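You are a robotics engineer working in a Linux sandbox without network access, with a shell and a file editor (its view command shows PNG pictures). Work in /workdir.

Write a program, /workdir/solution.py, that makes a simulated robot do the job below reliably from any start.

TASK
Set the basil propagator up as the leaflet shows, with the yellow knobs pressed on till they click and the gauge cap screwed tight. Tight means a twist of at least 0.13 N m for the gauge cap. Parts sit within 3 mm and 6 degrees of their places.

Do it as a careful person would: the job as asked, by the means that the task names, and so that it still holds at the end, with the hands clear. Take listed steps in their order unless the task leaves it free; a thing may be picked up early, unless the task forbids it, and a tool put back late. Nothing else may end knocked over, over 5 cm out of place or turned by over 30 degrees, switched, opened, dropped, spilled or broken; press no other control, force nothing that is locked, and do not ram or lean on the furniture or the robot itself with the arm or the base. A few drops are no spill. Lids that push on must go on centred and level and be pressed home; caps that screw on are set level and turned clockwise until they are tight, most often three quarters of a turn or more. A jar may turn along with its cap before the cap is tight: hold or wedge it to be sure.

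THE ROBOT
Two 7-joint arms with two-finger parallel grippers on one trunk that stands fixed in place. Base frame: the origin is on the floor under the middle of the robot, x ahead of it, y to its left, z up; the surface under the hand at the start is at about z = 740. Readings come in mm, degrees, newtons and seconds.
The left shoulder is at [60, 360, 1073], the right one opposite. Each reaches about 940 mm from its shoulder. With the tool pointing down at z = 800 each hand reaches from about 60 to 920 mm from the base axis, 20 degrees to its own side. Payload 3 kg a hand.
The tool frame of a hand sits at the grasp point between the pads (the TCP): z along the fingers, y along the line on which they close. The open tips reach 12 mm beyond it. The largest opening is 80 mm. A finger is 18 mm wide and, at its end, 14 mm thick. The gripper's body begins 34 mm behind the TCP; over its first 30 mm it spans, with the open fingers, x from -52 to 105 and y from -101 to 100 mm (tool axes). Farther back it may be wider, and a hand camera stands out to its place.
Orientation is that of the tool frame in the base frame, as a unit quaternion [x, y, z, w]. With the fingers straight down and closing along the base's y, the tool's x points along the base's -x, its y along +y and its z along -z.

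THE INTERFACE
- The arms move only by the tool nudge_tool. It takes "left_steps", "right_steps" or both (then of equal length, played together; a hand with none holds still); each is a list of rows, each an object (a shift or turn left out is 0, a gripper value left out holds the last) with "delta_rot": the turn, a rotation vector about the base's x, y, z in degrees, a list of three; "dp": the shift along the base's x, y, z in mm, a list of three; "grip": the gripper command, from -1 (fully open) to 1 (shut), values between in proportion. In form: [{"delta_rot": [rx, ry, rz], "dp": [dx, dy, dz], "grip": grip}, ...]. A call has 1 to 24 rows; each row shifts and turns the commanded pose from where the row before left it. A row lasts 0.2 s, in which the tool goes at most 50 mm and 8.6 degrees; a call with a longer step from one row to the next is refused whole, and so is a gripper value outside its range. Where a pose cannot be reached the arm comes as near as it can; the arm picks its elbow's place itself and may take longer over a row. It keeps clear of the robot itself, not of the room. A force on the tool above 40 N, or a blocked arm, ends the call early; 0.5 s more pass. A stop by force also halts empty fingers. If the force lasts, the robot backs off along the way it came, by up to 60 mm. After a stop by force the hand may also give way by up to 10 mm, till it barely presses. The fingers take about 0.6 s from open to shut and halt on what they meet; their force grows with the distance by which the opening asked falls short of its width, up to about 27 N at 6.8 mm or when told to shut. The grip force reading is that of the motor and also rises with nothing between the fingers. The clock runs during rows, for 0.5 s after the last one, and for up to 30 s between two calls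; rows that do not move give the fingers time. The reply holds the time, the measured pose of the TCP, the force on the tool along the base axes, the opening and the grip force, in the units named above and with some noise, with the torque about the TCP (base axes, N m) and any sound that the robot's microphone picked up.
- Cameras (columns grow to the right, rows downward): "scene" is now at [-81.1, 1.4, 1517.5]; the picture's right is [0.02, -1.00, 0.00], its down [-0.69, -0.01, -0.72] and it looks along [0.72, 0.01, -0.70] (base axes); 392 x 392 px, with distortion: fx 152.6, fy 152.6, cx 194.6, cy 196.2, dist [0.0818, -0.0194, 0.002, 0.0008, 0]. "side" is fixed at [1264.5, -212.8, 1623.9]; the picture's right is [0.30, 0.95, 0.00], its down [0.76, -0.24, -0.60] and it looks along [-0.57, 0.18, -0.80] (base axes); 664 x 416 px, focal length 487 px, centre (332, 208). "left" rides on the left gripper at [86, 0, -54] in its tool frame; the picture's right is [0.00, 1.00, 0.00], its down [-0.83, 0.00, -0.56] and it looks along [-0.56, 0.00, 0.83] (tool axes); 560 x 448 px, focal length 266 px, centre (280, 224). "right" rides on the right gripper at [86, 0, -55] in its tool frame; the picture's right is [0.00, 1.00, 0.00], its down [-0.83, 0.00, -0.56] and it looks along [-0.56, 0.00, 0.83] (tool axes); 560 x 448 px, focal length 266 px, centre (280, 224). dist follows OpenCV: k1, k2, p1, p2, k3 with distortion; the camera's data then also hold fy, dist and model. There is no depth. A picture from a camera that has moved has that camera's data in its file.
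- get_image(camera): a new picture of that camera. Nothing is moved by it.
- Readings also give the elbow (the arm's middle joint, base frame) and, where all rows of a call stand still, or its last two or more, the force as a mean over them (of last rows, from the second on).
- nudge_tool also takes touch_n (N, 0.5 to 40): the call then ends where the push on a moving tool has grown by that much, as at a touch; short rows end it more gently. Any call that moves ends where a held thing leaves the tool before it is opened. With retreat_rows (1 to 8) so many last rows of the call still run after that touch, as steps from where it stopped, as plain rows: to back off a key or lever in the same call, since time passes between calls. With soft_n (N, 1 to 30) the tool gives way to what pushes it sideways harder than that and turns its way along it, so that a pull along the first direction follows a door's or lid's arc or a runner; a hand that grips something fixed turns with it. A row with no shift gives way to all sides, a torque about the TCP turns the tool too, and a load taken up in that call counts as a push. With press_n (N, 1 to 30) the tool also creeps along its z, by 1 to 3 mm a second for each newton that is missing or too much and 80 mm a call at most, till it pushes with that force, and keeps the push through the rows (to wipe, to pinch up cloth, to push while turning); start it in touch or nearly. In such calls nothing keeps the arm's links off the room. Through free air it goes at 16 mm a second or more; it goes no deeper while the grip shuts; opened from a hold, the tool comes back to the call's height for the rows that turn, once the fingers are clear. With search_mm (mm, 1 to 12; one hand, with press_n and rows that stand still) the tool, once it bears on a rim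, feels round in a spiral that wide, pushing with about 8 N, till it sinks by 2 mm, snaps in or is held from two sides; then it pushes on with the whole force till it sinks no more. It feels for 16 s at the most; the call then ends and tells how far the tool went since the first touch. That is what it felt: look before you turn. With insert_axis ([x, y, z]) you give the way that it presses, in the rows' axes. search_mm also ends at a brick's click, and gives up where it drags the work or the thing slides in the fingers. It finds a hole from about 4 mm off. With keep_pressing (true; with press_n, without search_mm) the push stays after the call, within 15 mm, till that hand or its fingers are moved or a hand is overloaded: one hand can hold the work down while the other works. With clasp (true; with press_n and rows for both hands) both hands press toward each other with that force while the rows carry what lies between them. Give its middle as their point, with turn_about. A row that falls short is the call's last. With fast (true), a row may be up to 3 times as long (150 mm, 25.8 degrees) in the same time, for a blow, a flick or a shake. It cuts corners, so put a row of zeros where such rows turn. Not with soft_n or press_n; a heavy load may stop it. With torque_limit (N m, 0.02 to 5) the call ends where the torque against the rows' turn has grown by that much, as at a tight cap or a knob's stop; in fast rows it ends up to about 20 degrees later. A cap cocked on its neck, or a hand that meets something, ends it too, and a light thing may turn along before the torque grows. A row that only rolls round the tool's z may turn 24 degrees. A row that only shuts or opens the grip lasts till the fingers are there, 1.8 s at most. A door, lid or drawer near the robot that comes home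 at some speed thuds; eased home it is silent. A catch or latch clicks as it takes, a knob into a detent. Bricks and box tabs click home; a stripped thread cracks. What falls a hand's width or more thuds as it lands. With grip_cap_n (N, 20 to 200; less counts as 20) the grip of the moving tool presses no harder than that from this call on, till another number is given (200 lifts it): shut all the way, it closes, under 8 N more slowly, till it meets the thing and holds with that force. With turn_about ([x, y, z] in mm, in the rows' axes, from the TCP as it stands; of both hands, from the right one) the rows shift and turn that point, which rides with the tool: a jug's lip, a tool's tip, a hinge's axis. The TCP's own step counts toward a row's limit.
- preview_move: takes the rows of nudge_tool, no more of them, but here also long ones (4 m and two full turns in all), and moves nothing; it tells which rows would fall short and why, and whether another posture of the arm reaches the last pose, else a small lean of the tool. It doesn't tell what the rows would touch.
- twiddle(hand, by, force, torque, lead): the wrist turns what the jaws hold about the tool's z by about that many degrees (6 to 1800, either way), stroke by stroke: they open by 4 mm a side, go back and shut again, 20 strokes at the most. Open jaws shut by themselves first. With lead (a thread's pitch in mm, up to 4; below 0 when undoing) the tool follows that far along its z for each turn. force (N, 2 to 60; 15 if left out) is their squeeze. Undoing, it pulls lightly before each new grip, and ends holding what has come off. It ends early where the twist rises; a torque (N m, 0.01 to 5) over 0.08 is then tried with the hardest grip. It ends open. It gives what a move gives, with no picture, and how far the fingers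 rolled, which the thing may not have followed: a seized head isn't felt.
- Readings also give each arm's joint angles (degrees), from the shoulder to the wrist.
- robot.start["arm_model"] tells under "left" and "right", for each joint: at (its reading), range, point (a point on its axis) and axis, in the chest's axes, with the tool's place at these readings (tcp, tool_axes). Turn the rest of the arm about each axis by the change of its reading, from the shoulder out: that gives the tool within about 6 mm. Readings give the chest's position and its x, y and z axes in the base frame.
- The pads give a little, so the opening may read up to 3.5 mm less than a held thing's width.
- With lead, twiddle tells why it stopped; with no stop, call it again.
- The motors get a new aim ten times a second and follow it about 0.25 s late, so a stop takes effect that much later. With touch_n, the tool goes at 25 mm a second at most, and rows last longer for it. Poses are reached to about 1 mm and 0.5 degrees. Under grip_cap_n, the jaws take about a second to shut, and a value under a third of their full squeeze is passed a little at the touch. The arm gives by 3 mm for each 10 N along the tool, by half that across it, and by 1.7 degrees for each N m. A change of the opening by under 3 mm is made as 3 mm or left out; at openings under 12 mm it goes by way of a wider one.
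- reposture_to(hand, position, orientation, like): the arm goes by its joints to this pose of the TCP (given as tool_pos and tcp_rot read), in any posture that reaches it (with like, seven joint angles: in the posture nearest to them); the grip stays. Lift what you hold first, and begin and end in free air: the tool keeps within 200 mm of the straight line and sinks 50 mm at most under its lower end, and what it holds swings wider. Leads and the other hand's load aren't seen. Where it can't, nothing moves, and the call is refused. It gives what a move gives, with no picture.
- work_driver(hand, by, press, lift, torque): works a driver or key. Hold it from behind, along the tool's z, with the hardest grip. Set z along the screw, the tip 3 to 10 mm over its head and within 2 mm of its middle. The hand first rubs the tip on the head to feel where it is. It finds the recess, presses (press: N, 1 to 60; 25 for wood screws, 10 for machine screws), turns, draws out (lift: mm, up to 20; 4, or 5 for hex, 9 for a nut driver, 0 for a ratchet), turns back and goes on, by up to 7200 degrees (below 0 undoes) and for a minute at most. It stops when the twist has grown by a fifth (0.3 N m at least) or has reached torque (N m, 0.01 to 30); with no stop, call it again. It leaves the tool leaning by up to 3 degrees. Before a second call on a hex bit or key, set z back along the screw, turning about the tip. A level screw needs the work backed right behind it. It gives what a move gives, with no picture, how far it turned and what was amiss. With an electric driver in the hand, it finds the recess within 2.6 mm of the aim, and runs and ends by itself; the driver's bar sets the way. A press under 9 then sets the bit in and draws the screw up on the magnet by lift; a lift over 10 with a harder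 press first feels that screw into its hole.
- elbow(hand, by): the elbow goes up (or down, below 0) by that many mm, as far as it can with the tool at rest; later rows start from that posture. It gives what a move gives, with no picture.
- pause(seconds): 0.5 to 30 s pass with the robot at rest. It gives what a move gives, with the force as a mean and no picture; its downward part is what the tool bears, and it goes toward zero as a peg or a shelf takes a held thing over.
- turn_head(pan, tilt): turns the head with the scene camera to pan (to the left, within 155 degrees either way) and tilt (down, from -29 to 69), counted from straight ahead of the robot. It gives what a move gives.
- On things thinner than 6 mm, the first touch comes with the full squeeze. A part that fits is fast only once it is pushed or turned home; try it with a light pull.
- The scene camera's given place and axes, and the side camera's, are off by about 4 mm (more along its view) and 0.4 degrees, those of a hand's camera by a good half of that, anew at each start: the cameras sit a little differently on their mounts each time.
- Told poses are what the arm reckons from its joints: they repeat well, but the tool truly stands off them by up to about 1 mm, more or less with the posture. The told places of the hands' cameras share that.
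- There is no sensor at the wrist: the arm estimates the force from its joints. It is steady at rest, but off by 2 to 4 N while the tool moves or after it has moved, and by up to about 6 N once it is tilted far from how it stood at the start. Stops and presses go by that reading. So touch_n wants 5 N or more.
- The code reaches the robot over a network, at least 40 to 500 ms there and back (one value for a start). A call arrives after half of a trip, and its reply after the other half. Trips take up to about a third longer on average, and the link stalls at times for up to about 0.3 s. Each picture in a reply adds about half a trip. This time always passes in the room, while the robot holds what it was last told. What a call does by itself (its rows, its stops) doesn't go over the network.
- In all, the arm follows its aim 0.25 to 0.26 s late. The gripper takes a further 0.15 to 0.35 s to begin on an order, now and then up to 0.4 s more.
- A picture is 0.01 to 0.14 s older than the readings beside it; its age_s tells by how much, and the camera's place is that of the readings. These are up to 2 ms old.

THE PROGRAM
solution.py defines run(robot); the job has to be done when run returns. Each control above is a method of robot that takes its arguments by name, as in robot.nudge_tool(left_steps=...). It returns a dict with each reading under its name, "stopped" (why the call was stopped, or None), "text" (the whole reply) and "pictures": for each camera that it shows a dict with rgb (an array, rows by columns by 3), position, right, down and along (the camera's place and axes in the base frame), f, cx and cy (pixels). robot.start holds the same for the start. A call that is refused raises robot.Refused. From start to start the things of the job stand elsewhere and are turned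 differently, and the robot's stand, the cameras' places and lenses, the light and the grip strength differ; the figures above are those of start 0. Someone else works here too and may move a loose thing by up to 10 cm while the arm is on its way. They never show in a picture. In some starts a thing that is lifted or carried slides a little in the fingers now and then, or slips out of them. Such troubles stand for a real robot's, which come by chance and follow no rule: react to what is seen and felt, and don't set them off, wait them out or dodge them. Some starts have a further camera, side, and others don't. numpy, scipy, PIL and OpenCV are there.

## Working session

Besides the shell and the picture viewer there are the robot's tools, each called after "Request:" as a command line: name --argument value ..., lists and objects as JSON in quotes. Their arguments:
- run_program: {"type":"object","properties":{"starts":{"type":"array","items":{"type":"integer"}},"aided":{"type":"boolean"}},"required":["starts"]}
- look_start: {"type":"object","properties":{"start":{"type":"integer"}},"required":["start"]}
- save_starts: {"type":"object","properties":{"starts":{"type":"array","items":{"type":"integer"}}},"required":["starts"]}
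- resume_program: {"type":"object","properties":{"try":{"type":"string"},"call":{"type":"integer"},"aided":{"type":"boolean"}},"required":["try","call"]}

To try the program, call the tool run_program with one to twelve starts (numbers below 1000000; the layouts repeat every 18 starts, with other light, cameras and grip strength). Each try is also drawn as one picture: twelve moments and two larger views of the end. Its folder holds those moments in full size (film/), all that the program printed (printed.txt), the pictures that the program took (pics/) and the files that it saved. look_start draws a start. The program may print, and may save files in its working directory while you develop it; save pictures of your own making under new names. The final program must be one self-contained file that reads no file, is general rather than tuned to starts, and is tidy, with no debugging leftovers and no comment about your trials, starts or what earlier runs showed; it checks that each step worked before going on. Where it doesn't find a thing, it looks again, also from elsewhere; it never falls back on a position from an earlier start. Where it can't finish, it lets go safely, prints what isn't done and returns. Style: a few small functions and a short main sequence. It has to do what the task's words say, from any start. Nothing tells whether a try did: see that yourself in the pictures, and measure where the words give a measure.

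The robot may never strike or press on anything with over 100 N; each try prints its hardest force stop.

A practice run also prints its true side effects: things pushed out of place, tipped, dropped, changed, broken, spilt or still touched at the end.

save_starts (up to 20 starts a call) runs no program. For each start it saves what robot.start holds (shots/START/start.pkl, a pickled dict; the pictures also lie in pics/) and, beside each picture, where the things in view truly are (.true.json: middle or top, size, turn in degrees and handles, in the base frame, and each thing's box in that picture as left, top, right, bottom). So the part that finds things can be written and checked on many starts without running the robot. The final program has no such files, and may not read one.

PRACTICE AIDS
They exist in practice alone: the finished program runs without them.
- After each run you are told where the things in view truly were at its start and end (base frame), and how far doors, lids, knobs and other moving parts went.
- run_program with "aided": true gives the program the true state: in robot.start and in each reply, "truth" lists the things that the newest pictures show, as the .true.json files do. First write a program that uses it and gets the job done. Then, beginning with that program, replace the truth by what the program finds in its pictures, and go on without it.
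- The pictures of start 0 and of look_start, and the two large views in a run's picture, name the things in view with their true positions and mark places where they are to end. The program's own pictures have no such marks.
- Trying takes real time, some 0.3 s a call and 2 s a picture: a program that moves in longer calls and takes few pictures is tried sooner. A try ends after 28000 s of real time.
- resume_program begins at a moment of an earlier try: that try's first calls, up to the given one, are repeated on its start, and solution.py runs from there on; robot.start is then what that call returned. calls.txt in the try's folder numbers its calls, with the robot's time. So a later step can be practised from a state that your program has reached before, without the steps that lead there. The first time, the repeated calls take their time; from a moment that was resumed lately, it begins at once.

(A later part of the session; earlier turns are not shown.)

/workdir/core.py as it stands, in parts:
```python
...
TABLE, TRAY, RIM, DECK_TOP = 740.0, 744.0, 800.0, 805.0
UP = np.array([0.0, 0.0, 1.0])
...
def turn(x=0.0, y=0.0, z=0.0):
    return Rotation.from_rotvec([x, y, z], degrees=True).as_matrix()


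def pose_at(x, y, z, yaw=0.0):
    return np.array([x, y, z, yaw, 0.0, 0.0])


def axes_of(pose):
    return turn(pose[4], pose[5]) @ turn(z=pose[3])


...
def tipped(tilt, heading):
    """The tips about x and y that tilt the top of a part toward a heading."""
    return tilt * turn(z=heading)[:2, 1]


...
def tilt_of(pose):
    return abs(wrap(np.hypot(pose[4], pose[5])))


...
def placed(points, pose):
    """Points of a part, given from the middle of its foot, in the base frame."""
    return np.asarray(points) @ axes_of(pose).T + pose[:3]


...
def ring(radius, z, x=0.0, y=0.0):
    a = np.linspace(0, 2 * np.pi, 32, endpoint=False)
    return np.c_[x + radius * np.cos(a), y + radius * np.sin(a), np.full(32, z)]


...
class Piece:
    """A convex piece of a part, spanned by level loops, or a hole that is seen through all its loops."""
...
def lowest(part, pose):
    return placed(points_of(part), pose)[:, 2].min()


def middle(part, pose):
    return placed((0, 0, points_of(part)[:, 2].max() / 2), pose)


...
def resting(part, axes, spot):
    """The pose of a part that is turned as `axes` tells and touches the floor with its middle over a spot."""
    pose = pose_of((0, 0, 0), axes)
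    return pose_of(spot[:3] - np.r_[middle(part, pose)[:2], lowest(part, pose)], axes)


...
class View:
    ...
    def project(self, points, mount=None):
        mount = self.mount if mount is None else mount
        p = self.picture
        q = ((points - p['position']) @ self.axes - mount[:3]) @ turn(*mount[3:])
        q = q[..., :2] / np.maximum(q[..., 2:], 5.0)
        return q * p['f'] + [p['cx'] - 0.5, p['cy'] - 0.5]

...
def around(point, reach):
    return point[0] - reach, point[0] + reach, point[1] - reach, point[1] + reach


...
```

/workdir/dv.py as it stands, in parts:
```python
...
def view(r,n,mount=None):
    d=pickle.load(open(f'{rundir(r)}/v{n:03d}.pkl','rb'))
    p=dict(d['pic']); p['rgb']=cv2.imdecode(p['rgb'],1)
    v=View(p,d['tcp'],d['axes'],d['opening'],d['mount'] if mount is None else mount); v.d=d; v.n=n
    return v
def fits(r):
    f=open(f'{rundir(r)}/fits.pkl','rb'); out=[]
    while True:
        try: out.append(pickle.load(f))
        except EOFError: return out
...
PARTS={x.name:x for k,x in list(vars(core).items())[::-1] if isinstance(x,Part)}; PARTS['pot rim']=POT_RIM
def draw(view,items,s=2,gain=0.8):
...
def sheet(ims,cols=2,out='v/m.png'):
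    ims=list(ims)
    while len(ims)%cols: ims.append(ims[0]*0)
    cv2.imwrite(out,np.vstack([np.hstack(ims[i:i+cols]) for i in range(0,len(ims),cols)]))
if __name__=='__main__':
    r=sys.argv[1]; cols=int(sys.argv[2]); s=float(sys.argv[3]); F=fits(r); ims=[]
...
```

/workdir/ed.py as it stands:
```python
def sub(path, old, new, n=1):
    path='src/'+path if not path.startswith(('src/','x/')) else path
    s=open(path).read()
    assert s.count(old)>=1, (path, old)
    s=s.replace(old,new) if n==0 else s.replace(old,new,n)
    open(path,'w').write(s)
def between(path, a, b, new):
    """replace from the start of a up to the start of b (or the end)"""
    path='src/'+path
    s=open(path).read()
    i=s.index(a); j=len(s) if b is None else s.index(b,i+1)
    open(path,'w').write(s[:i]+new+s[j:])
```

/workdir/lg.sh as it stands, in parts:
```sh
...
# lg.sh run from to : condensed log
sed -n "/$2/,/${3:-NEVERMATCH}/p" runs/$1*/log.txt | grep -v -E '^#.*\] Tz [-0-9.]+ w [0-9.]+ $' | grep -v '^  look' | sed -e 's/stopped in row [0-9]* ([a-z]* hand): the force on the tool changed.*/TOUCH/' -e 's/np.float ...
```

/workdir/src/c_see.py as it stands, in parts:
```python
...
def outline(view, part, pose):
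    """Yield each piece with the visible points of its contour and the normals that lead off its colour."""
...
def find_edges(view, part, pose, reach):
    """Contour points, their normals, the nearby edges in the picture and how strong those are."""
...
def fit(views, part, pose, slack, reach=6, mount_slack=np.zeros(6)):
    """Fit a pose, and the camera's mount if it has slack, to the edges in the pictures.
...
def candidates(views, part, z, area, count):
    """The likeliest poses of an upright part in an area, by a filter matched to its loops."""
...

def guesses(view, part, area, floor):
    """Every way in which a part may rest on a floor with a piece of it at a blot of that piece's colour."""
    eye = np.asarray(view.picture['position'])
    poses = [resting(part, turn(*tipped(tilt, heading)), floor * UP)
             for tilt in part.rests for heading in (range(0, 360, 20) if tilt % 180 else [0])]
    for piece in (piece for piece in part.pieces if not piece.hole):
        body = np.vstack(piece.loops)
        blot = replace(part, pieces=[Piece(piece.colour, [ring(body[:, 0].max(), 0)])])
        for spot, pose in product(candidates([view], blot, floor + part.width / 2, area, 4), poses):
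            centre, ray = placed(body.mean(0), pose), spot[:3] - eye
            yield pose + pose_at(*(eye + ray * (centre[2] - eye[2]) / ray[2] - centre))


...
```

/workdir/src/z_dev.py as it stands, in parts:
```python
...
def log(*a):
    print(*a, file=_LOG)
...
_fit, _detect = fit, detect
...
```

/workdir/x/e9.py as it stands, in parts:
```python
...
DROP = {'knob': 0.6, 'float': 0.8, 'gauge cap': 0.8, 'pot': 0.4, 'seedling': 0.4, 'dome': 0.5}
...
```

Request:
run_program --starts '[234,235]'

```text
start 234: the program ran to its end; ended at 23279 s after 10549 calls; force stops 1, the hardest at 40 N; side effects: herb plug0 on the floor; picture: runs/027_start234/film.png
truly, at the start (base frame, mm): propagator tank middle [698.0, -28.0, 778.0], turned -175.0 degrees; planting deck middle [670.0, 291.0, 758.0], turned -90.0 degrees; level float middle [850.0, 341.0, 796.0], turned -90.0 degrees; seedling pot middle [633.0, -224.0, 766.0], turned -89.0 degrees; basil seedling middle [635.0, -306.0, 780.0], turned -179.0 degrees; clear dome middle [637.0, -391.0, 776.0], turned -89.0 degrees; seedling pot middle [711.0, -223.0, 766.0], turned -89.0 degrees; basil seedling middle [713.0, -305.0, 780.0], turned -144.0 degrees; clear dome middle [715.0, -390.0, 776.0], turned -89.0 degrees; seedling pot middle [789.0, -221.0, 766.0], turned -89.0 degrees; basil seedling middle [791.0, -303.0, 780.0], turned -109.0 degrees; clear dome middle [792.0, -388.0, 776.0], turned -89.0 degrees; seedling pot middle [867.0, -219.0, 766.0], turned -89.0 degrees; basil seedling middle [869.0, -301.0, 780.0], turned -74.0 degrees; clear dome middle [870.0, -386.0, 776.0], turned -89.0 degrees; locking knob middle [813.0, 418.0, 751.0], turned -135.0 degrees
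truly, at the end (base frame, mm): propagator tank middle [651.0, 11.0, 778.0], turned -90.0 degrees; planting deck middle [652.0, 12.0, 814.0], turned -90.0 degrees; level float middle [650.0, 10.0, 793.0], turned -114.0 degrees; seedling pot middle [694.0, 66.0, 794.0], turned -38.0 degrees; basil seedling middle [414.0, -329.0, 17.0], turned 158.0 degrees; clear dome middle [694.0, 65.0, 838.0], turned -64.0 degrees; seedling pot middle [693.0, -40.0, 794.0], turned -114.0 degrees; basil seedling middle [693.0, 66.0, 811.0], turned -135.0 degrees; clear dome middle [749.0, -418.0, 774.0], turned -95.0 degrees; seedling pot middle [612.0, 66.0, 794.0], turned -72.0 degrees; basil seedling middle [635.0, -337.0, 761.0], turned 124.0 degrees; clear dome middle [693.0, -41.0, 838.0], turned -61.0 degrees; seedling pot middle [611.0, -41.0, 794.0], turned -68.0 degrees; basil seedling middle [692.0, -41.0, 811.0], turned -101.0 degrees; clear dome middle [613.0, 66.0, 838.0], turned -49.0 degrees; locking knob middle [632.0, 389.0, 751.0], turned -93.0 degrees
Trouble: dropped on purpose.
Trouble: the knob gives no good grip.
Trouble: the knob is not where it was seen.
Trouble: the knob gives no good grip.
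Trouble: the knob gives no good grip.
Trouble: the knob is not where it was seen.
Trouble: the knob gives no good grip.
GAVE UP knob the knob could not be brought to its place
Trouble: the knob gives no good grip.
Trouble: the knob is not where it was seen.
Trouble: the knob is not where it was seen.
Trouble: the knob gives no good grip.
Trouble: the knob gives no good grip.
Trouble: the knob gives no good grip.
GAVE UP knob the knob could not be brought to its place
Trouble: the knob gives no good grip.
Trouble: the knob gives no good grip.
Trouble: the knob gives no good grip.
Trouble: the knob gives no good grip.
Trouble: the knob gives no good grip.
Trouble: the fingers did not close on the knob.
GAVE UP knob the knob could not be brought to its place
Trouble: dropped on purpose.
Trouble: dropped on purpose.
Trouble: dropped on purpose.
Trouble: dropped on purpose.
Trouble: the seedling does not stay in the fingers.
Trouble: the seedling does not stay in the fingers.
Trouble: the seedling is not seen in the fingers.
Trouble: the seedling does not stay in the fingers.
Trouble: the seedling does not stay in the fingers.
Trouble: the seedling does not stay in the fingers.
GAVE UP seedling the seedling could not be brought to its place
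Trouble: the seedling does not stay in the fingers.
Trouble: the seedling does not stay in the fingers.
Trouble: no seedling is to be found.
Trouble: no seedling is to be found.
Trouble: no seedling is to be found.
Trouble: no seedling is to be found.
GAVE UP seedling the seedling could not be brought to its place
Trouble: dropped on purpose.
Trouble: no dome is to be found.
Trouble: the fingers did not close on the dome.
Trouble: no dome is to be found.
Trouble: the fingers did not close on the dome.
Trouble: no dome is to be found.
Trouble: the fingers did not close on the dome.
Trouble: no dome is to be found.
GAVE UP dome the dome could not be brought to its place
The propagator is set up.

start 235: the program ran to its end; ended at 2476 s after 1169 calls; force stops 0; side effects: none; picture: runs/027_start235/film.png
truly, at the start (base frame, mm): propagator tank middle [761.0, -56.0, 778.0], turned -10.0 degrees; planting deck middle [649.0, 241.0, 758.0], turned -88.0 degrees; level float middle [827.0, 297.0, 796.0], turned -88.0 degrees; seedling pot middle [630.0, -282.0, 766.0], turned -90.0 degrees; basil seedling middle [630.0, -364.0, 780.0], turned -180.0 degrees; clear dome middle [630.0, -449.0, 776.0], turned -90.0 degrees; seedling pot middle [708.0, -282.0, 766.0], turned -90.0 degrees; basil seedling middle [708.0, -364.0, 780.0], turned -145.0 degrees; clear dome middle [708.0, -449.0, 776.0], turned -90.0 degrees; seedling pot middle [786.0, -281.0, 766.0], turned -90.0 degrees; basil seedling middle [786.0, -363.0, 780.0], turned -110.0 degrees; clear dome middle [786.0, -448.0, 776.0], turned -90.0 degrees; seedling pot middle [864.0, -281.0, 766.0], turned -90.0 degrees; basil seedling middle [864.0, -363.0, 780.0], turned -75.0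 degrees; clear dome middle [864.0, -448.0, 776.0], turned -90.0 degrees; locking knob middle [804.0, 356.0, 751.0], turned 156.0 degrees
truly, at the end (base frame, mm): propagator tank middle [626.0, -41.0, 778.0], turned 90.0 degrees; planting deck middle [627.0, -41.0, 814.0], turned -90.0 degrees; level float middle [835.0, 297.0, 796.0], turned -88.0 degrees; seedling pot middle [630.0, -282.0, 766.0], turned -90.0 degrees; basil seedling middle [630.0, -364.0, 780.0], turned -180.0 degrees; clear dome middle [630.0, -449.0, 776.0], turned -90.0 degrees; seedling pot middle [708.0, -282.0, 766.0], turned -90.0 degrees; basil seedling middle [708.0, -364.0, 780.0], turned -145.0 degrees; clear dome middle [708.0, -449.0, 776.0], turned -90.0 degrees; seedling pot middle [786.0, -281.0, 766.0], turned -90.0 degrees; basil seedling middle [786.0, -363.0, 780.0], turned -110.0 degrees; clear dome middle [786.0, -448.0, 776.0], turned -90.0 degrees; seedling pot middle [864.0, -281.0, 766.0], turned -90.0 degrees; basil seedling middle [864.0, -363.0, 780.0], turned -75.0 degrees; clear dome middle [864.0, -448.0, 776.0], turned -90.0 degrees; locking knob middle [681.0, 91.0, 747.0], turned 104.0 degrees
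Trouble: dropped on purpose.
Trouble: the knob is not where it was seen.
Trouble: the knob gives no good grip.
Trouble: the knob gives no good grip.
CRASH Refused: row 1 steps farther than a row can; nothing moved
```

```bash
cd /workdir; cat > lg2.sh <<'EOF'
#!/bin/sh
# lg2.sh run first_line count [w]: high-level log
grep -n -E '^(INSTALL|DROP|TROUBLE|FETCH|PUT|held|GAVE|NOT SEATED|cramped|pinch|in hand|  locate|preview.*(short|cannot)|Traceback|#.*(limit|blocked|heard))' runs/$1*/log.txt | awk -F: -v a=$2 '$1>=a' | head -$3 | sed -e 's/  */ /g' -e 's/\[ /[/g' -e 's/ \]/]/g' -e 's/ 0\. 0\. 0\.\]/]/' -e 's/\([0-9]\.[0-9][0-9]\)[0-9]*/\1/g' | cut -c1-${4:-150}
EOF
chmod +x lg2.sh; ./lg2.sh 027_start234 1 60; tail -22 runs/027_start235/log.txt | cut -c1-170
```

```text
105:held 30.0 36.5
112:in hand [-0.2 0.9 0.] [-0. 0.] 0.95
122:in hand [0.5 0.3 0.7] [0.1 0.1] 0.98
157:INSTALL knob (-103, -68, 5)
158:FETCH knob [6. -2.2 -34.7 15.4] [792.5 202. 744.1]
170:cramped False short 0.34
172:held 17.1 35.9
175:DROP knob [767.5 112.2 817. -2. 1. 11.2]
178:TROUBLE dropped on purpose 216.6
186:NOT SEATED None
198: locate knob v[29] floor 744.0 [806.1 141.7 752.2 0. 0.4 -90.] 1.0 tilt 90 low 743.2
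208: locate knob v[30, 31, 32, 33] floor 744.0 [809.8 141.6 748. -0. 26.4 -84.3] 0.98 tilt 88 low 739.0
210:FETCH knob [6. 22.4 -34.7 13.3] [792.3 261.7 744.4]
222:cramped False short -0.54
224:held 16.3 35.9
235:in hand [0.3 1.1 0.2] [-2.4 -0.] 1.0
243:in hand [0.2 0.8 0.3] [-1.7 -0.8] 1.0
250:#165 313.8 nudge l n8 {'press_n': 22, 'insert_axis': [0, 0, -1]} [720.0, -96.9, 821.1] F [-7.8, 2.3, 20.8] Tz 0.06 w 16.3 heard: snap
258:INSTALL knob (103, -68, 5)
260:FETCH knob [0. -5.6 -20.7 13.] [813.2 418.1 743.9]
273:cramped True short 6.62
275:held 16.7 36.4
277:PUT 39.2 [631.6 366.4 766.3] -9.36 0.0 [631.5 366.4 744.]
282:held at [631.7 366.5 769. -9.7 0.6 -0.1] 0.58 short 0.09
294: locate knob v[41, 42, 43, 44] floor 744.0 [633.1 374.4 749.9 0. 89.9 -16.] 0.59 tilt 91 low 740.6
297:FETCH knob [20. 79.9 0. 15.8] [633.1 374.4 749.9 0. 89.9 -16.]
310:cramped False short 2.05
312:held 17.1 35.6
314:PUT 29.5 [631.9 321.2 765.6] 85.63 -48.0 [631.5 316.4 744.]
319:held at [631.3 319.7 772.7 85.7 23.4 -1.7] 23.43 short -0.12
331: locate knob v[47, 48, 49, 50] floor 744.0 [634.9 312.3 751.8 0. -87.9 9.8] 0.95 tilt 88 low 742.8
334:FETCH knob [20. -96.4 0. 18.] [634.9 312.3 751.8 0. -87.9 9.8]
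351:cramped False short 0.11
353:held 16.7 35.4
355:PUT 31.8 [631.3 313.6 764.9] -94.36 -44.0 [631.5 316.4 744.]
360:held at [630.8 313.6 772.3 -94.2 -24.9 1.9] 24.93 short 0.91
373: locate knob v[53, 54, 55, 56] floor 744.0 [631.8 308.7 750.3 0. -90.1 15.9] 0.59 tilt 91 low 741.0
376:FETCH knob [20. -100. 0. 16.2] [631.8 308.7 750.3 0. -90.1 15.9]
390:cramped False short 2.19
392:held 16.7 36.0
394:PUT 30.5 [631.1 310.7 766.5] -94.36 -48.0 [631.5 316.4 744.]
399:held at [630.8 313.7 771.8 -94.3 -23.3 1.7] 23.38 short 1.37
412: locate knob v[59, 60, 61, 62] floor 744.0 [634.8 321.5 751.8 0. 87.8 -9.7] 0.95 tilt 88 low 742.9
415:FETCH knob [20. 83.7 0. 18.1] [634.8 321.5 751.8 0. 87.8 -9.7]
428:cramped False short 0.02
430:held 16.7 36.1
432:PUT 32.0 [631.7 318.6 765.2] 85.63 -44.0 [631.5 316.4 744.]
437:held at [631.1 319.5 772.2 85.9 24.5 -2.1] 24.63 short 0.42
449: locate knob v[65, 66, 67, 68] floor 744.0 [623.5 320.3 750.5 -0. -31.6 86.8] 0.57 tilt 92 low 740.9
452:FETCH knob [-35. 20. 0. 12.7] [623.5 320.3 750.5 -0. -31.6 86.8]
466:cramped False short 0.74
468:held 16.7 35.7
470:PUT 7.1 [620.8 364.4 762.1] -169.36 -31.0 [631.5 366.4 744.]
476:held at [639. 367.9 778. -169.4 16.5 -86.8] 88.39 short 0.09
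489: locate knob v[71, 72, 73, 74] floor 744.0 [632.6 374.4 750. 0. 88.5 14.9] 0.6 tilt 90 low 741.0
492:FETCH knob [-35. -80.5 0. 12.8] [632.6 374.4 750. 0. 88.5 14.9]
509:cramped False short 1.46
511:held 16.7 35.5
513:PUT 7.3 [621.2 368.1 762.1] -189.36 -35.0 [631.5 366.4 744.]
518:held at [638.8 364.4 778.5 170.5 -14.9 -88.6] 89.85 short -0.32
  File "solution.py", line 941, in free_hand
    let_go(hand)
    ~~~~~~^^^^^^
  File "solution.py", line 899, in let_go
    hand.go(np.r_[hand.tcp[:2], max(TRAVEL, hand.tcp[2] + 30)], step=20)
    ~~~~~~~^^^^^^^^^^^^^^^^^^^^^^^^^^^^^^^^^^^^^^^^^^^^^^^^^^^^^^^^^^^^^
  File "solution.py", line 495, in go
    stopped = self.move(goal, yaw, lean, step)
  File "solution.py", line 490, in move
    stopped = self.run(self.rows(path), **options)
  File "solution.py", line 459, in run
    stopped = self.note(self.robot.nudge_tool(**{f'{self.side}_steps': rows[first:first + 24]}, **options))
                        ~~~~~~~~~~~~~~~~~~~~~^^^^^^^^^^^^^^^^^^^^^^^^^^^^^^^^^^^^^^^^^^^^^^^^^^^^^^^^^^^^^
  File "solution.py", line 1316, in g
    rep = f(*a, **k)
           ~~~~~~~~~~~~^^
Refused: row 1 steps farther than a row can; nothing moved
```

```bash
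cd /workdir; cat > zoom.py <<'EOF'
from dv import *
def crop(v,items,centre,s=6,half=40):
    im=draw(v,items,s)
    c=(v.project(np.asarray(centre,float))+.5)*s
    c=np.int32([im.shape[1]-c[0],im.shape[0]-c[1]]); h=half*s
    im=np.pad(im,((h,h),(h,h),(0,0)))
    c=np.clip(c,0,[im.shape[1]-2*h,im.shape[0]-2*h])
    out=im[c[1]:c[1]+2*h,c[0]:c[0]+2*h].copy(); cv2.putText(out,str(v.n),(5,20),0,0.7,(0,0,255),2)
    return out
if __name__=='__main__':
    # zoom.py run s half cols n[r] ... : crops round the last fit that used view n
    r=sys.argv[1]; s,half,cols=map(int,sys.argv[2:5]); F=fits(r); ims=[]
    for a in sys.argv[5:]:
        n=int(a.rstrip('r')); f=[f for f in F if n in f[0] and f[1]!='deck'][-1]; P=PARTS[f[1]]
        ims.append(crop(view(r,n),[] if a.endswith('r') else [(P,f[3])],middle(P,f[3]),s,half))
    sheet(ims,cols)
EOF
python3 zoom.py 027_start234 8 22 4 30r 31r 32r 33r 41r 42r 43r 44r 47r 48r 49r 50r
```

```text
(no output)
```

View /workdir/v/m.png

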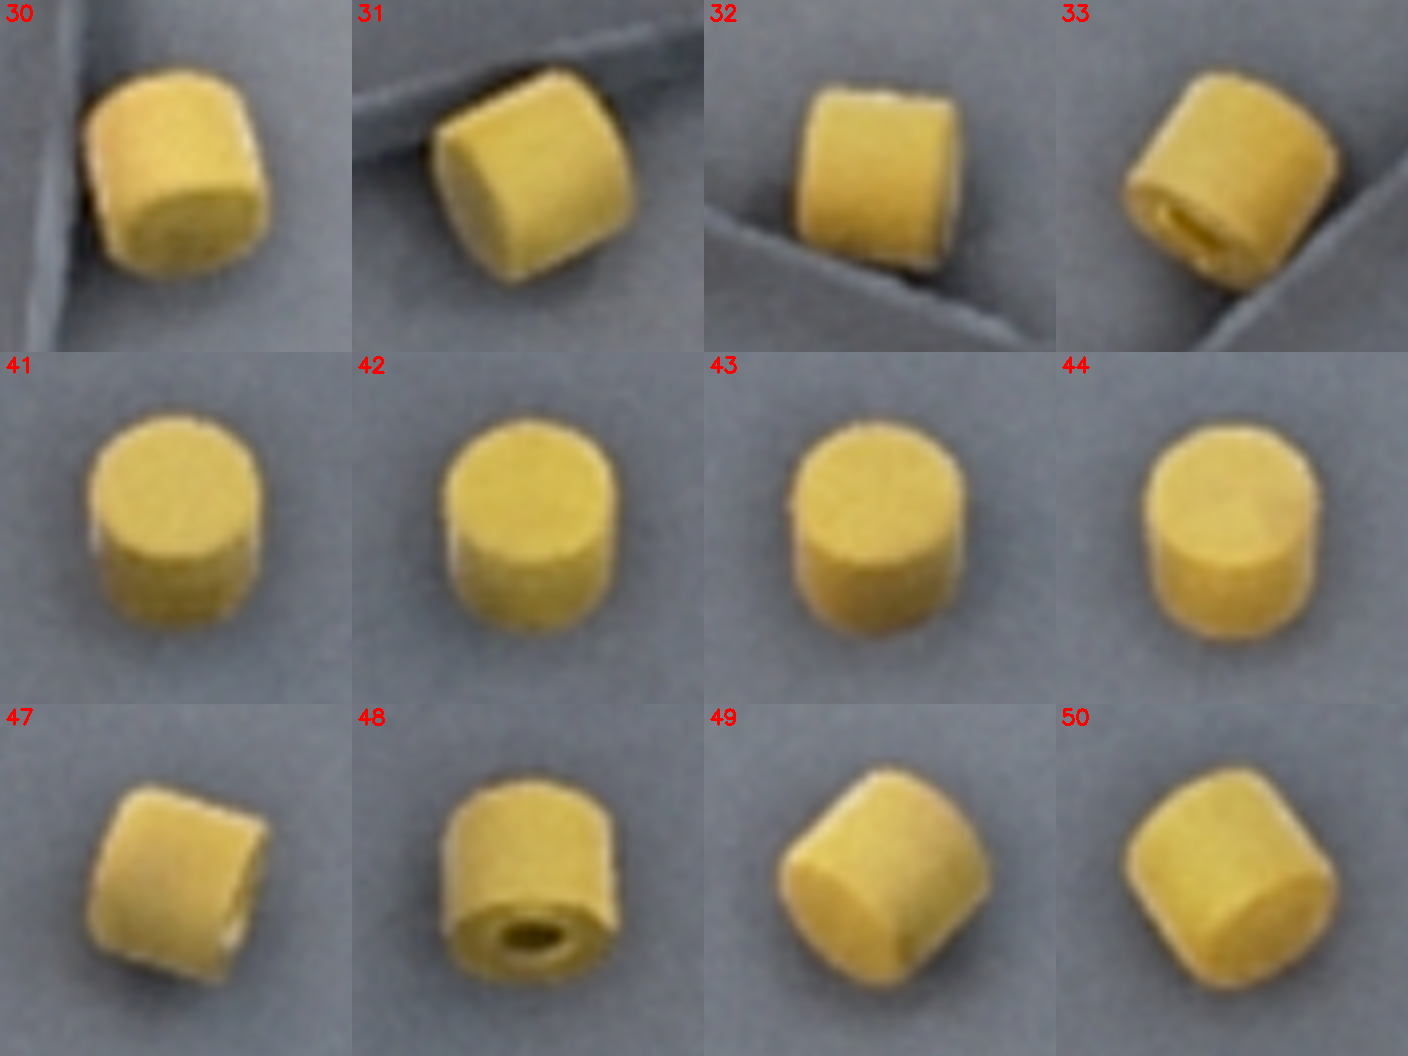

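```bash
cd /workdir; python3 - <<'EOF'
from ed import *
between('c_see.py','def guesses(',None,'''def guesses(view, part, tilt, area, floor):
    """The poses in which a part may rest at a tilt with a piece of it at a blot of that piece's colour."""
    eye = np.asarray(view.picture['position'])
    poses = [resting(part, turn(*tipped(tilt, heading)), floor * UP) for heading in range(0, 360 if tilt % 180 else 1, 20)]
    for piece in (piece for piece in part.pieces if not piece.hole):
        body = np.vstack(piece.loops)
        blot = replace(part, pieces=[Piece(piece.colour, [ring(body[:, 0].max(), 0)])])
        for spot, pose in product(candidates([view], blot, floor + part.width / 2, area, 4), poses):
            centre, ray = placed(body.mean(0), pose), spot[:3] - eye
            yield pose + pose_at(*(eye + ray * (centre[2] - eye[2]) / ray[2] - centre))


def locate(views, part, area, floor):
    """The best match (pose, share) for a part that stands or lies in an area, whichever way up."""
    def evidence(pose, share=None):
        weight = np.concatenate([find_edges(view, part, pose, 4)[3] for view in views] + [[0]])
        return (weight.mean() if share is None else share) * np.sqrt(len(weight))

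    fits = []
    for tilt in part.rests:
        starts = sorted((pose for view in views[:2] for pose in guesses(view, part, tilt, area, floor)), key=evidence)
        fits += [fit(views, part, pose, [6, 6, 2, 0, 3, 3], 8) for pose in starts[-30 if tilt % 180 else -4:]]
    return max(fits, key=lambda f: evidence(*f), default=(None, 0.0))


''')
EOF
./build.sh; cat > t_ex.py <<'EOF'
from dv import *
import time
r=sys.argv[1]; name=sys.argv[2]; a,b=int(sys.argv[3]),int(sys.argv[4])
P=PARTS[name]
sets=[f for f in fits(r) if f[1]==name and len(f[0])>=3 and f[2] is not None and np.allclose(f[2],f[3])][a:b]
rec=[]; _fit=core.fit
def fit2(views,part,pose,*a,**k):
    x=_fit(views,part,pose,*a,**k); rec.append(x); return x
core.fit=fit2
for ns,_,_,pose,m,mount in sets:
    vs=[view(r,n) for n in ns]; rec.clear(); t=time.time()
    p,s=locate(vs,P,around(middle(P,pose),60),TRAY)
    cl={}
    for q,sh in rec:
        n=sum(len(x[1]) for v in vs for x in outline(v,P,q)); d=axes_of(q)[:,2]@axes_of(p)[:,2]
        k='same' if d>0.9 else 'flip' if d<-0.9 else 'other'
        cl[k]=max(cl.get(k,(0,0)),(round(sh*n**.5,1),round(sh,2)))
    print(ns[0],f'was {m:.2f} t{tilt_of(pose):.0f} ->',p,f'{s:.2f} t{tilt_of(p):.0f} low {lowest(P,p):.1f}',cl,f'{time.time()-t:.1f}s')
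EOF
timeout 500 python3 t_ex.py 027_start234 knob 0 22 | sed 's/np.float64//g'
```

```text
30 was 0.98 t88 -> [809.8 141.6 748.   -0.   26.4 -84.3] 0.98 t88 low 739.0 {'other': (6.7, 0.61), 'flip': (10.0, 0.8), 'same': (11.3, 0.98)} 1.4s
41 was 0.59 t91 -> [632.1 367.4 742.9   0.    0.   -0.4] 0.99 t0 low 742.8 {'same': (11.0, 0.99), 'other': (7.2, 0.59), 'flip': (9.3, 0.71)} 1.4s
47 was 0.95 t88 -> [634.9 312.3 751.8   0.  -87.9   9.8] 0.95 t88 low 742.8 {'other': (7.2, 0.65), 'same': (11.5, 0.95), 'flip': (9.8, 0.81)} 1.4s
53 was 0.59 t91 -> [633.1 315.5 743.1   0.    0.   -0.1] 1.00 t0 low 743.1 {'same': (11.0, 1.0), 'other': (7.1, 0.59), 'flip': (9.3, 0.72)} 1.4s
59 was 0.95 t88 -> [634.8 321.5 751.8   0.   87.8  -9.7] 0.95 t88 low 742.9 {'other': (7.4, 0.67), 'flip': (10.2, 0.85), 'same': (11.5, 0.95)} 1.4s
65 was 0.57 t92 -> [630.1 322.9 743.2   0.    0.3   0.2] 1.00 t0 low 743.1 {'same': (11.1, 1.0), 'other': (7.1, 0.57), 'flip': (9.4, 0.72)} 1.4s
71 was 0.60 t90 -> [633.6 367.5 743.1   0.    0.3  -0.4] 1.00 t1 low 743.0 {'same': (11.0, 1.0), 'other': (7.3, 0.6), 'flip': (9.4, 0.72)} 1.4s
77 was 0.58 t91 -> [629.7 367.5 743.    0.   -0.4  -0.1] 1.00 t0 low 743.0 {'same': (11.1, 1.0), 'other': (7.2, 0.63), 'flip': (9.4, 0.72)} 1.4s
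83 was 0.95 t88 -> [630.3 320.5 751.5   0.   87.8 -10.4] 0.95 t88 low 742.6 {'other': (7.2, 0.65), 'flip': (10.2, 0.85), 'same': (11.5, 0.95)} 1.4s
89 was 0.59 t91 -> [631.3 322.1 743.1   0.    0.5  -0.4] 1.00 t1 low 743.0 {'same': (11.0, 1.0), 'other': (7.1, 0.59), 'flip': (9.4, 0.72)} 1.4s
95 was 0.94 t87 -> [637.9 313.  751.5   0.  -86.6   9.6] 0.94 t87 low 742.5 {'other': (6.8, 0.61), 'flip': (9.7, 0.8), 'same': (11.4, 0.94)} 1.4s
104 was 0.54 t93 -> [632.9 316.2 743.2   0.    0.1  -0.1] 1.00 t0 low 743.1 {'same': (11.0, 1.0), 'other': (7.0, 0.6), 'flip': (9.4, 0.72)} 1.4s
110 was 0.58 t93 -> [631.1 367.7 742.9   0.   -0.3  -0.3] 1.00 t0 low 742.8 {'same': (11.1, 1.0), 'other': (7.1, 0.59), 'flip': (9.4, 0.72)} 1.4s
116 was 0.97 t90 -> [634.2 320.8 751.8   0.   87.7  18.6] 0.97 t90 low 742.8 {'other': (7.4, 0.67), 'flip': (10.1, 0.88), 'same': (11.7, 0.97)} 1.4s
122 was 0.84 t88 -> [639.9 368.1 751.4   0.   -5.2 -86.4] 0.92 t87 low 742.5 {'other': (7.4, 0.61), 'same': (10.7, 0.92), 'flip': (9.6, 0.8)} 1.4s
128 was 0.58 t92 -> [634.7 318.5 743.    0.   -0.   -0.1] 1.00 t0 low 743.0 {'same': (11.0, 1.0), 'other': (7.2, 0.63), 'flip': (9.4, 0.72)} 1.4s
134 was 0.97 t89 -> [633.  321.  751.8   0.   87.8 -11.9] 0.97 t89 low 742.8 {'other': (7.3, 0.65), 'flip': (10.7, 0.88), 'same': (11.8, 0.97)} 1.4s
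140 was 0.56 t91 -> [631.4 324.5 743.1   0.    0.2  -0.5] 1.00 t1 low 743.0 {'same': (11.0, 1.0), 'other': (6.9, 0.6), 'flip': (9.4, 0.72)} 1.4s
146 was 0.99 t88 -> [633.9 322.  751.7   0.   87.2 -13.6] 0.99 t88 low 742.7 {'other': (7.2, 0.65), 'flip': (10.2, 0.84), 'same': (12.0, 0.99)} 1.4s
152 was 0.58 t93 -> [633.4 322.9 743.1   0.    0.3  -0.2] 1.00 t0 low 743.0 {'same': (11.0, 1.0), 'other': (7.3, 0.58), 'flip': (9.4, 0.72)} 1.4s
161 was 0.58 t89 -> [633.4 322.7 743.1   0.    0.1   0.1] 1.00 t0 low 743.1 {'same': (11.0, 1.0), 'other': (7.1, 0.61), 'flip': (9.3, 0.72)} 1.4s
167 was 0.97 t88 -> [633.3 318.8 751.6   0.   75.9 -45.2] 0.97 t88 low 742.6 {'other': (6.7, 0.61), 'flip': (10.1, 0.83), 'same': (11.7, 0.97)} 1.4s
```

```bash
cd /workdir; n=$(grep -n 'INSTALL float' runs/027_start234/log.txt | cut -d: -f1); ./lg2.sh 027_start234 $n 400 130 | grep -v -E 'in hand|cramped False' | head -120
```

```text
7550:INSTALL float (0, 0, -56)
7551:FETCH float [6. -1.2 -20.7 2.7] [878.2 342.9 745.6]
7565:held 10.6 36.0
7568:DROP float [834.9 242.5 809.1 -1.2 -0.5 -14.9]
7571:TROUBLE dropped on purpose 16605.4
7578:NOT SEATED None
7586: locate float v[1150] floor 744.0 [594.2 340.5 744.1 0. 2.4 -4.] 0.36 tilt 5 low 743.2
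7587: locate float v[1150] floor 805.0 [704.4 -34.4 816.8 -0. 93.9 15.] 0.43 tilt 95 low 802.3
7590: locate float v[1151] floor 744.0 [835.7 242.4 743.8 0. -0.2 -0.7] 0.89 tilt 1 low 743.6
7600: locate float v[1152, 1153, 1154, 1155] floor 744.0 [835.3 242.4 742.9 0. -0.1 -0.] 0.94 tilt 0 low 742.9
7601:FETCH float [0. -8.6 -30.8 2.5] [835.3 242.4 742.9]
7618:held 11.0 36.7
7649:INSTALL gauge cap (0, 0, 22)
7650:FETCH gauge cap [12. -8.1 -30.7 14.9] [884.9 242.3 743.5]
7666:held 27.7 36.0
7670:DROP gauge cap [845.8 250. 816.6 -8. 2.1 11.8]
7673:TROUBLE dropped on purpose 16750.7
7680:NOT SEATED None
7687: locate gauge cap v[1166] floor 744.0 [776.2 275.2 764.5 0. -29.5 -94.6] 0.83 tilt 99 low 742.8
7697: locate gauge cap v[1167, 1168, 1169, 1170] floor 744.0 [776.1 275.2 764.2 0. -25.7 -94.9] 0.83 tilt 98 low 743.1
7699:FETCH gauge cap [25. -15.2 0. 11.] [776.1 275.2 764.2 0. -25.7 -94.9]
7716:held 25.5 36.0
7718:PUT 34.9 [632.4 365.7 795.] -29.36 -63.0 [631.5 366.4 744.]
7723:held at [635.7 363.5 771.9 -29.5 -5.4 -9.] 10.44 short 14.42
7735: locate gauge cap v[1173, 1174, 1175, 1176] floor 744.0 [651.9 349. 763.7 -0. 86.9 43.2] 0.79 tilt 97 low 743.0
7737:FETCH gauge cap [-40. -63.6 0. 11.] [651.9 349. 763.7 -0. 86.9 43.2]
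7752:held 25.5 35.6
7753:preview [611. 369.9 762.2] -189.36 -40.0 left hand would fall short: row 13 (row 13: joint 1, 6 at its end (1 is at the shoul
7754:preview [611.5 321.7 762.2] -194.36 -40.0 left hand would fall short: row 13 (row 13: joint 1, 6 at its end (1 is at the shou
7755:preview [611.1 362.7 762.2] -169.36 -40.0 left hand would fall short: row 13 (row 13: joint 3, 6 at its end (1 is at the shou
7756:preview [610.9 314.5 762.2] -174.36 -40.0 left hand would fall short: row 13 (row 13: joint 3, 5 at its end (1 is at the shou
7757:preview [612.1 273.4 762.2] -199.30 -40.0 left hand would fall short: row 13 (row 13: joint 1, 3, 6 at its end (1 is at the s
7758:preview [610.8 266.3 762.2] -179.30 -40.0 left hand would fall short: row 13 (row 13: joint 3, 5 at its end (1 is at the shou
7759:preview [611.2 369.9 764.7] -189.36 -36.0 left hand would fall short: row 13 (row 13: joint 1, 6 at its end (1 is at the shou
7760:preview [611.6 321.7 764.7] -194.36 -36.0 left hand would fall short: row 13 (row 13: joint 1, 6 at its end (1 is at the shou
7762:PUT 7.2 [611.2 362.7 764.7] -169.36 -36.0 [631.5 366.4 744.]
7767:held at [659.7 372. 788.3 -169.5 17.3 -91.4] 92.96 short 4.18
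7780: locate gauge cap v[1179, 1180, 1181, 1182] floor 744.0 [660.1 373. 762.6 0. 18. -88.] 0.82 tilt 90 low 743.6
7782:FETCH gauge cap [25. 11.6 0. 16.3] [660.1 373. 762.6 0. 18. -88.]
7798:held 25.5 36.0
7800:PUT 37.6 [634.3 319.4 793.] 45.63 -63.0 [631.5 316.4 744.]
7805:held at [631.4 316.9 769.5 45.4 1.6 -1.] 1.86 short -0.11
7817: locate gauge cap v[1185, 1186, 1187, 1188] floor 744.0 [635.2 317.9 743.8 0. 0.1 -0.] 0.91 tilt 0 low 743.7
7818:FETCH gauge cap [0. -4.2 -30.7 15.] [635.2 317.9 743.8]
7832:held 26.6 36.5
7880:#7205 17205.0 nudge l n24 {'press_n': 14, 'insert_axis': [0, 0, -1], 'torque_limit': 0.35} [652.2, 10.5, 862.7] F [0.0, 0.2, 
7889:#7213 17216.1 nudge l n24 {'press_n': 14, 'insert_axis': [0, 0, -1], 'torque_limit': 0.35} [653.1, 11.7, 863.0] F [1.3, 0.0, 
7926:INSTALL pot (53, -41, -28)
7927:FETCH pot [0. -36.6 13.8 11.9] [634.8 -223.5 742.4]
7942:held 48.3 22.1
7972:INSTALL pot (-53, -41, -28)
7973:FETCH pot [0. 11.9 -13.4 6.7] [713. -221.8 742.4]
7987:held 47.9 18.7
8021:INSTALL pot (53, 41, -28)
8022:FETCH pot [0. 70.8 87.6 9.2] [791.2 -220.3 742.5]
8038:held 47.9 21.6
8068:INSTALL pot (-53, 41, -28)
8069:FETCH pot [12. -10.1 10.1 8.5] [869.2 -218.7 742.5]
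8083:held 47.9 19.1
8114:INSTALL seedling (53, -41, -23)
8115:FETCH seedling [0. 5.4 13.8 15.5] [636.6 -305.7 743.]
8129:held 33.1 0.4
8131:pinch 0 0.9 33.1
8142:DROP seedling [613.1 -307.6 832.1 5.4 -2.4 25.1]
8144:#7368 17494.4 nudge r n5 [636.1, -305.8, 879.6] F [3.4, -3.5, -1.8] Tz -0.43 w 47.1 heard: thud|hardest press of base, trunk 
8145:TROUBLE dropped on purpose 17494.4
8152:NOT SEATED None
8166: locate seedling v[1229] floor 744.0 [551.3 -526.6 759.6 0. 0.4 87.7] 0.46 tilt 88 low 744.8
8167: locate seedling v[1229] floor 805.0 [740.9 9.2 819.8 0. -81.8 -11.1] 0.33 tilt 83 low 805.3
8170: locate seedling v[1230] floor 744.0 [581.2 -529.3 759.4 0. 1.6 86.6] 0.38 tilt 87 low 744.7
8171: locate seedling v[1230] floor 805.0 [771.9 -71.4 820.1 -0. 86.7 -15.3] 0.0 tilt 88 low 805.0
8174: locate seedling v[1231] floor 744.0 [799.3 128.1 756.6 0. 0.3 -89.9] 0.56 tilt 90 low 739.7
8184: locate seedling v[1232, 1233, 1234, 1235] floor 744.0 [808.4 137.5 751.6 -0. -81.5 -48.6] 0.18 tilt 95 low 730.6
8185: locate seedling v[1231] floor 805.0 [713.2 68.7 819.5 0. 23.6 77.1] 0.39 tilt 81 low 805.2
8189: locate seedling v[1236] floor 744.0 [762.6 -143.1 758.4 0. 1.4 -89.4] 0.47 tilt 89 low 742.0
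8190: locate seedling v[1236] floor 805.0 [727.6 -102.3 819.5 0. -2.8 91.] 0.43 tilt 91 low 801.7
8193: locate seedling v[1237] floor 744.0 [789.2 131.8 758.9 0. 20.6 77.] 0.44 tilt 80 low 744.6
8194: locate seedling v[1237] floor 805.0 [746. 60.3 820.4 -0. 90.3 4.7] 0.31 tilt 90 low 803.1
8197: locate seedling v[1238] floor 744.0 [796.9 141.2 756.5 0. 2.1 -90.2] 0.57 tilt 90 low 739.4
8207: locate seedling v[1239, 1240, 1241, 1242] floor 744.0 [810. 138.7 753.2 -0. -60.9 -79.2] 0.17 tilt 100 low 728.0
8208: locate seedling v[1238] floor 805.0 [726.3 -68. 819.2 -0. -25.1 77.5] 0.42 tilt 81 low 804.8
8209:FETCH seedling [0. 4.9 13.9 15.5] [714.9 -304.1 743.3]
8223:held 33.1 0.7
8225:pinch 0 0.9 33.1
8263:INSTALL seedling (-53, -41, -23)
8264:FETCH seedling [0. 4.5 -13.3 14.] [793.7 -302.4 743.6]
8278:held 33.4 0.3
8280:pinch 0 0.9 33.1
8292:DROP seedling [730.3 -227.7 857.1 4.3 -2.2 25.2]
8295:TROUBLE dropped on purpose 17693.8
8301:NOT SEATED None
8313: locate seedling v[1255] floor 744.0 [672.2 -288.9 758.8 -0. -50.4 -74.2] 0.96 tilt 90 low 742.2
8323: locate seedling v[1256, 1257, 1258, 1259] floor 744.0 [661.4 -281.7 759.7 -0. -47.6 -75.4] 0.53 tilt 89 low 743.5
8327: locate seedling v[1260] floor 744.0 [554. -526.6 759.7 0. 0.5 87.7] 0.47 tilt 88 low 744.8
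8328: locate seedling v[1260] floor 805.0 [549.7 -89.1 819.6 0. -83. -7.3] 0.42 tilt 83 low 805.2
8331: locate seedling v[1261] floor 744.0 [579.3 -529.1 759.4 0. 0.7 86.2] 0.4 tilt 86 low 744.7
8332: locate seedling v[1261] floor 805.0 None 0.0 
8335: locate seedling v[1262] floor 744.0 [887.7 252.7 762.8 0. -82.6 -13.7] 0.44 tilt 84 low 748.3
8336: locate seedling v[1262] floor 805.0 [737.6 74.7 819.1 -0. 90.1 14.5] 0.34 tilt 91 low 801.2
8339: locate seedling v[1263] floor 744.0 [739.2 -142.9 758.4 0. 1.4 -90.] 0.62 tilt 90 low 741.5
8349: locate seedling v[1264, 1265, 1266, 1267] floor 744.0 [640.6 -153.4 749.5 -0. -8.7 91.5] 0.25 tilt 92 low 731.0
8350: locate seedling v[1263] floor 805.0 [726.9 -102.4 819.4 0. -2.6 90.6] 0.4 tilt 91 low 801.9
8354: locate seedling v[1268] floor 744.0 [792.3 129.9 759.9 0. 4.8 91.5] 0.43 tilt 92 low 741.6
8355: locate seedling v[1268] floor 805.0 [746.1 59.1 820.4 -0. 90.3 4.5] 0.31 tilt 90 low 803.2
8358: locate seedling v[1269] floor 744.0 [623.8 363.8 759. 0. -89.1 9.8] 0.33 tilt 90 low 742.5
8359: locate seedling v[1269] floor 805.0 [740.2 -14.8 821.7 -0. 84.7 -13.4] 0.23 tilt 86 low 807.1
8361:FETCH seedling [6. 4.2 -23.3 12.4] [872. -300.8 743.8]
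8375:held 33.1 0.0
8377:pinch 0 0.9 33.1
8417:INSTALL seedling (53, 41, -23)
8419:FETCH seedling [25. -32.2 0. 14.] [661.4 -281.7 759.7 -0. -47.6 -75.4]
8434:held 33.1 0.1
8436:pinch 0 0.9 33.1
8448:held 33.1 0.2
8450:pinch 0 1.0 33.1
8462:held 33.1 0.1
8464:pinch 0 0.8 33.1
8476:held 33.1 0.0
8478:pinch 0 1.1 33.1
8490:held 32.3 0.0
```

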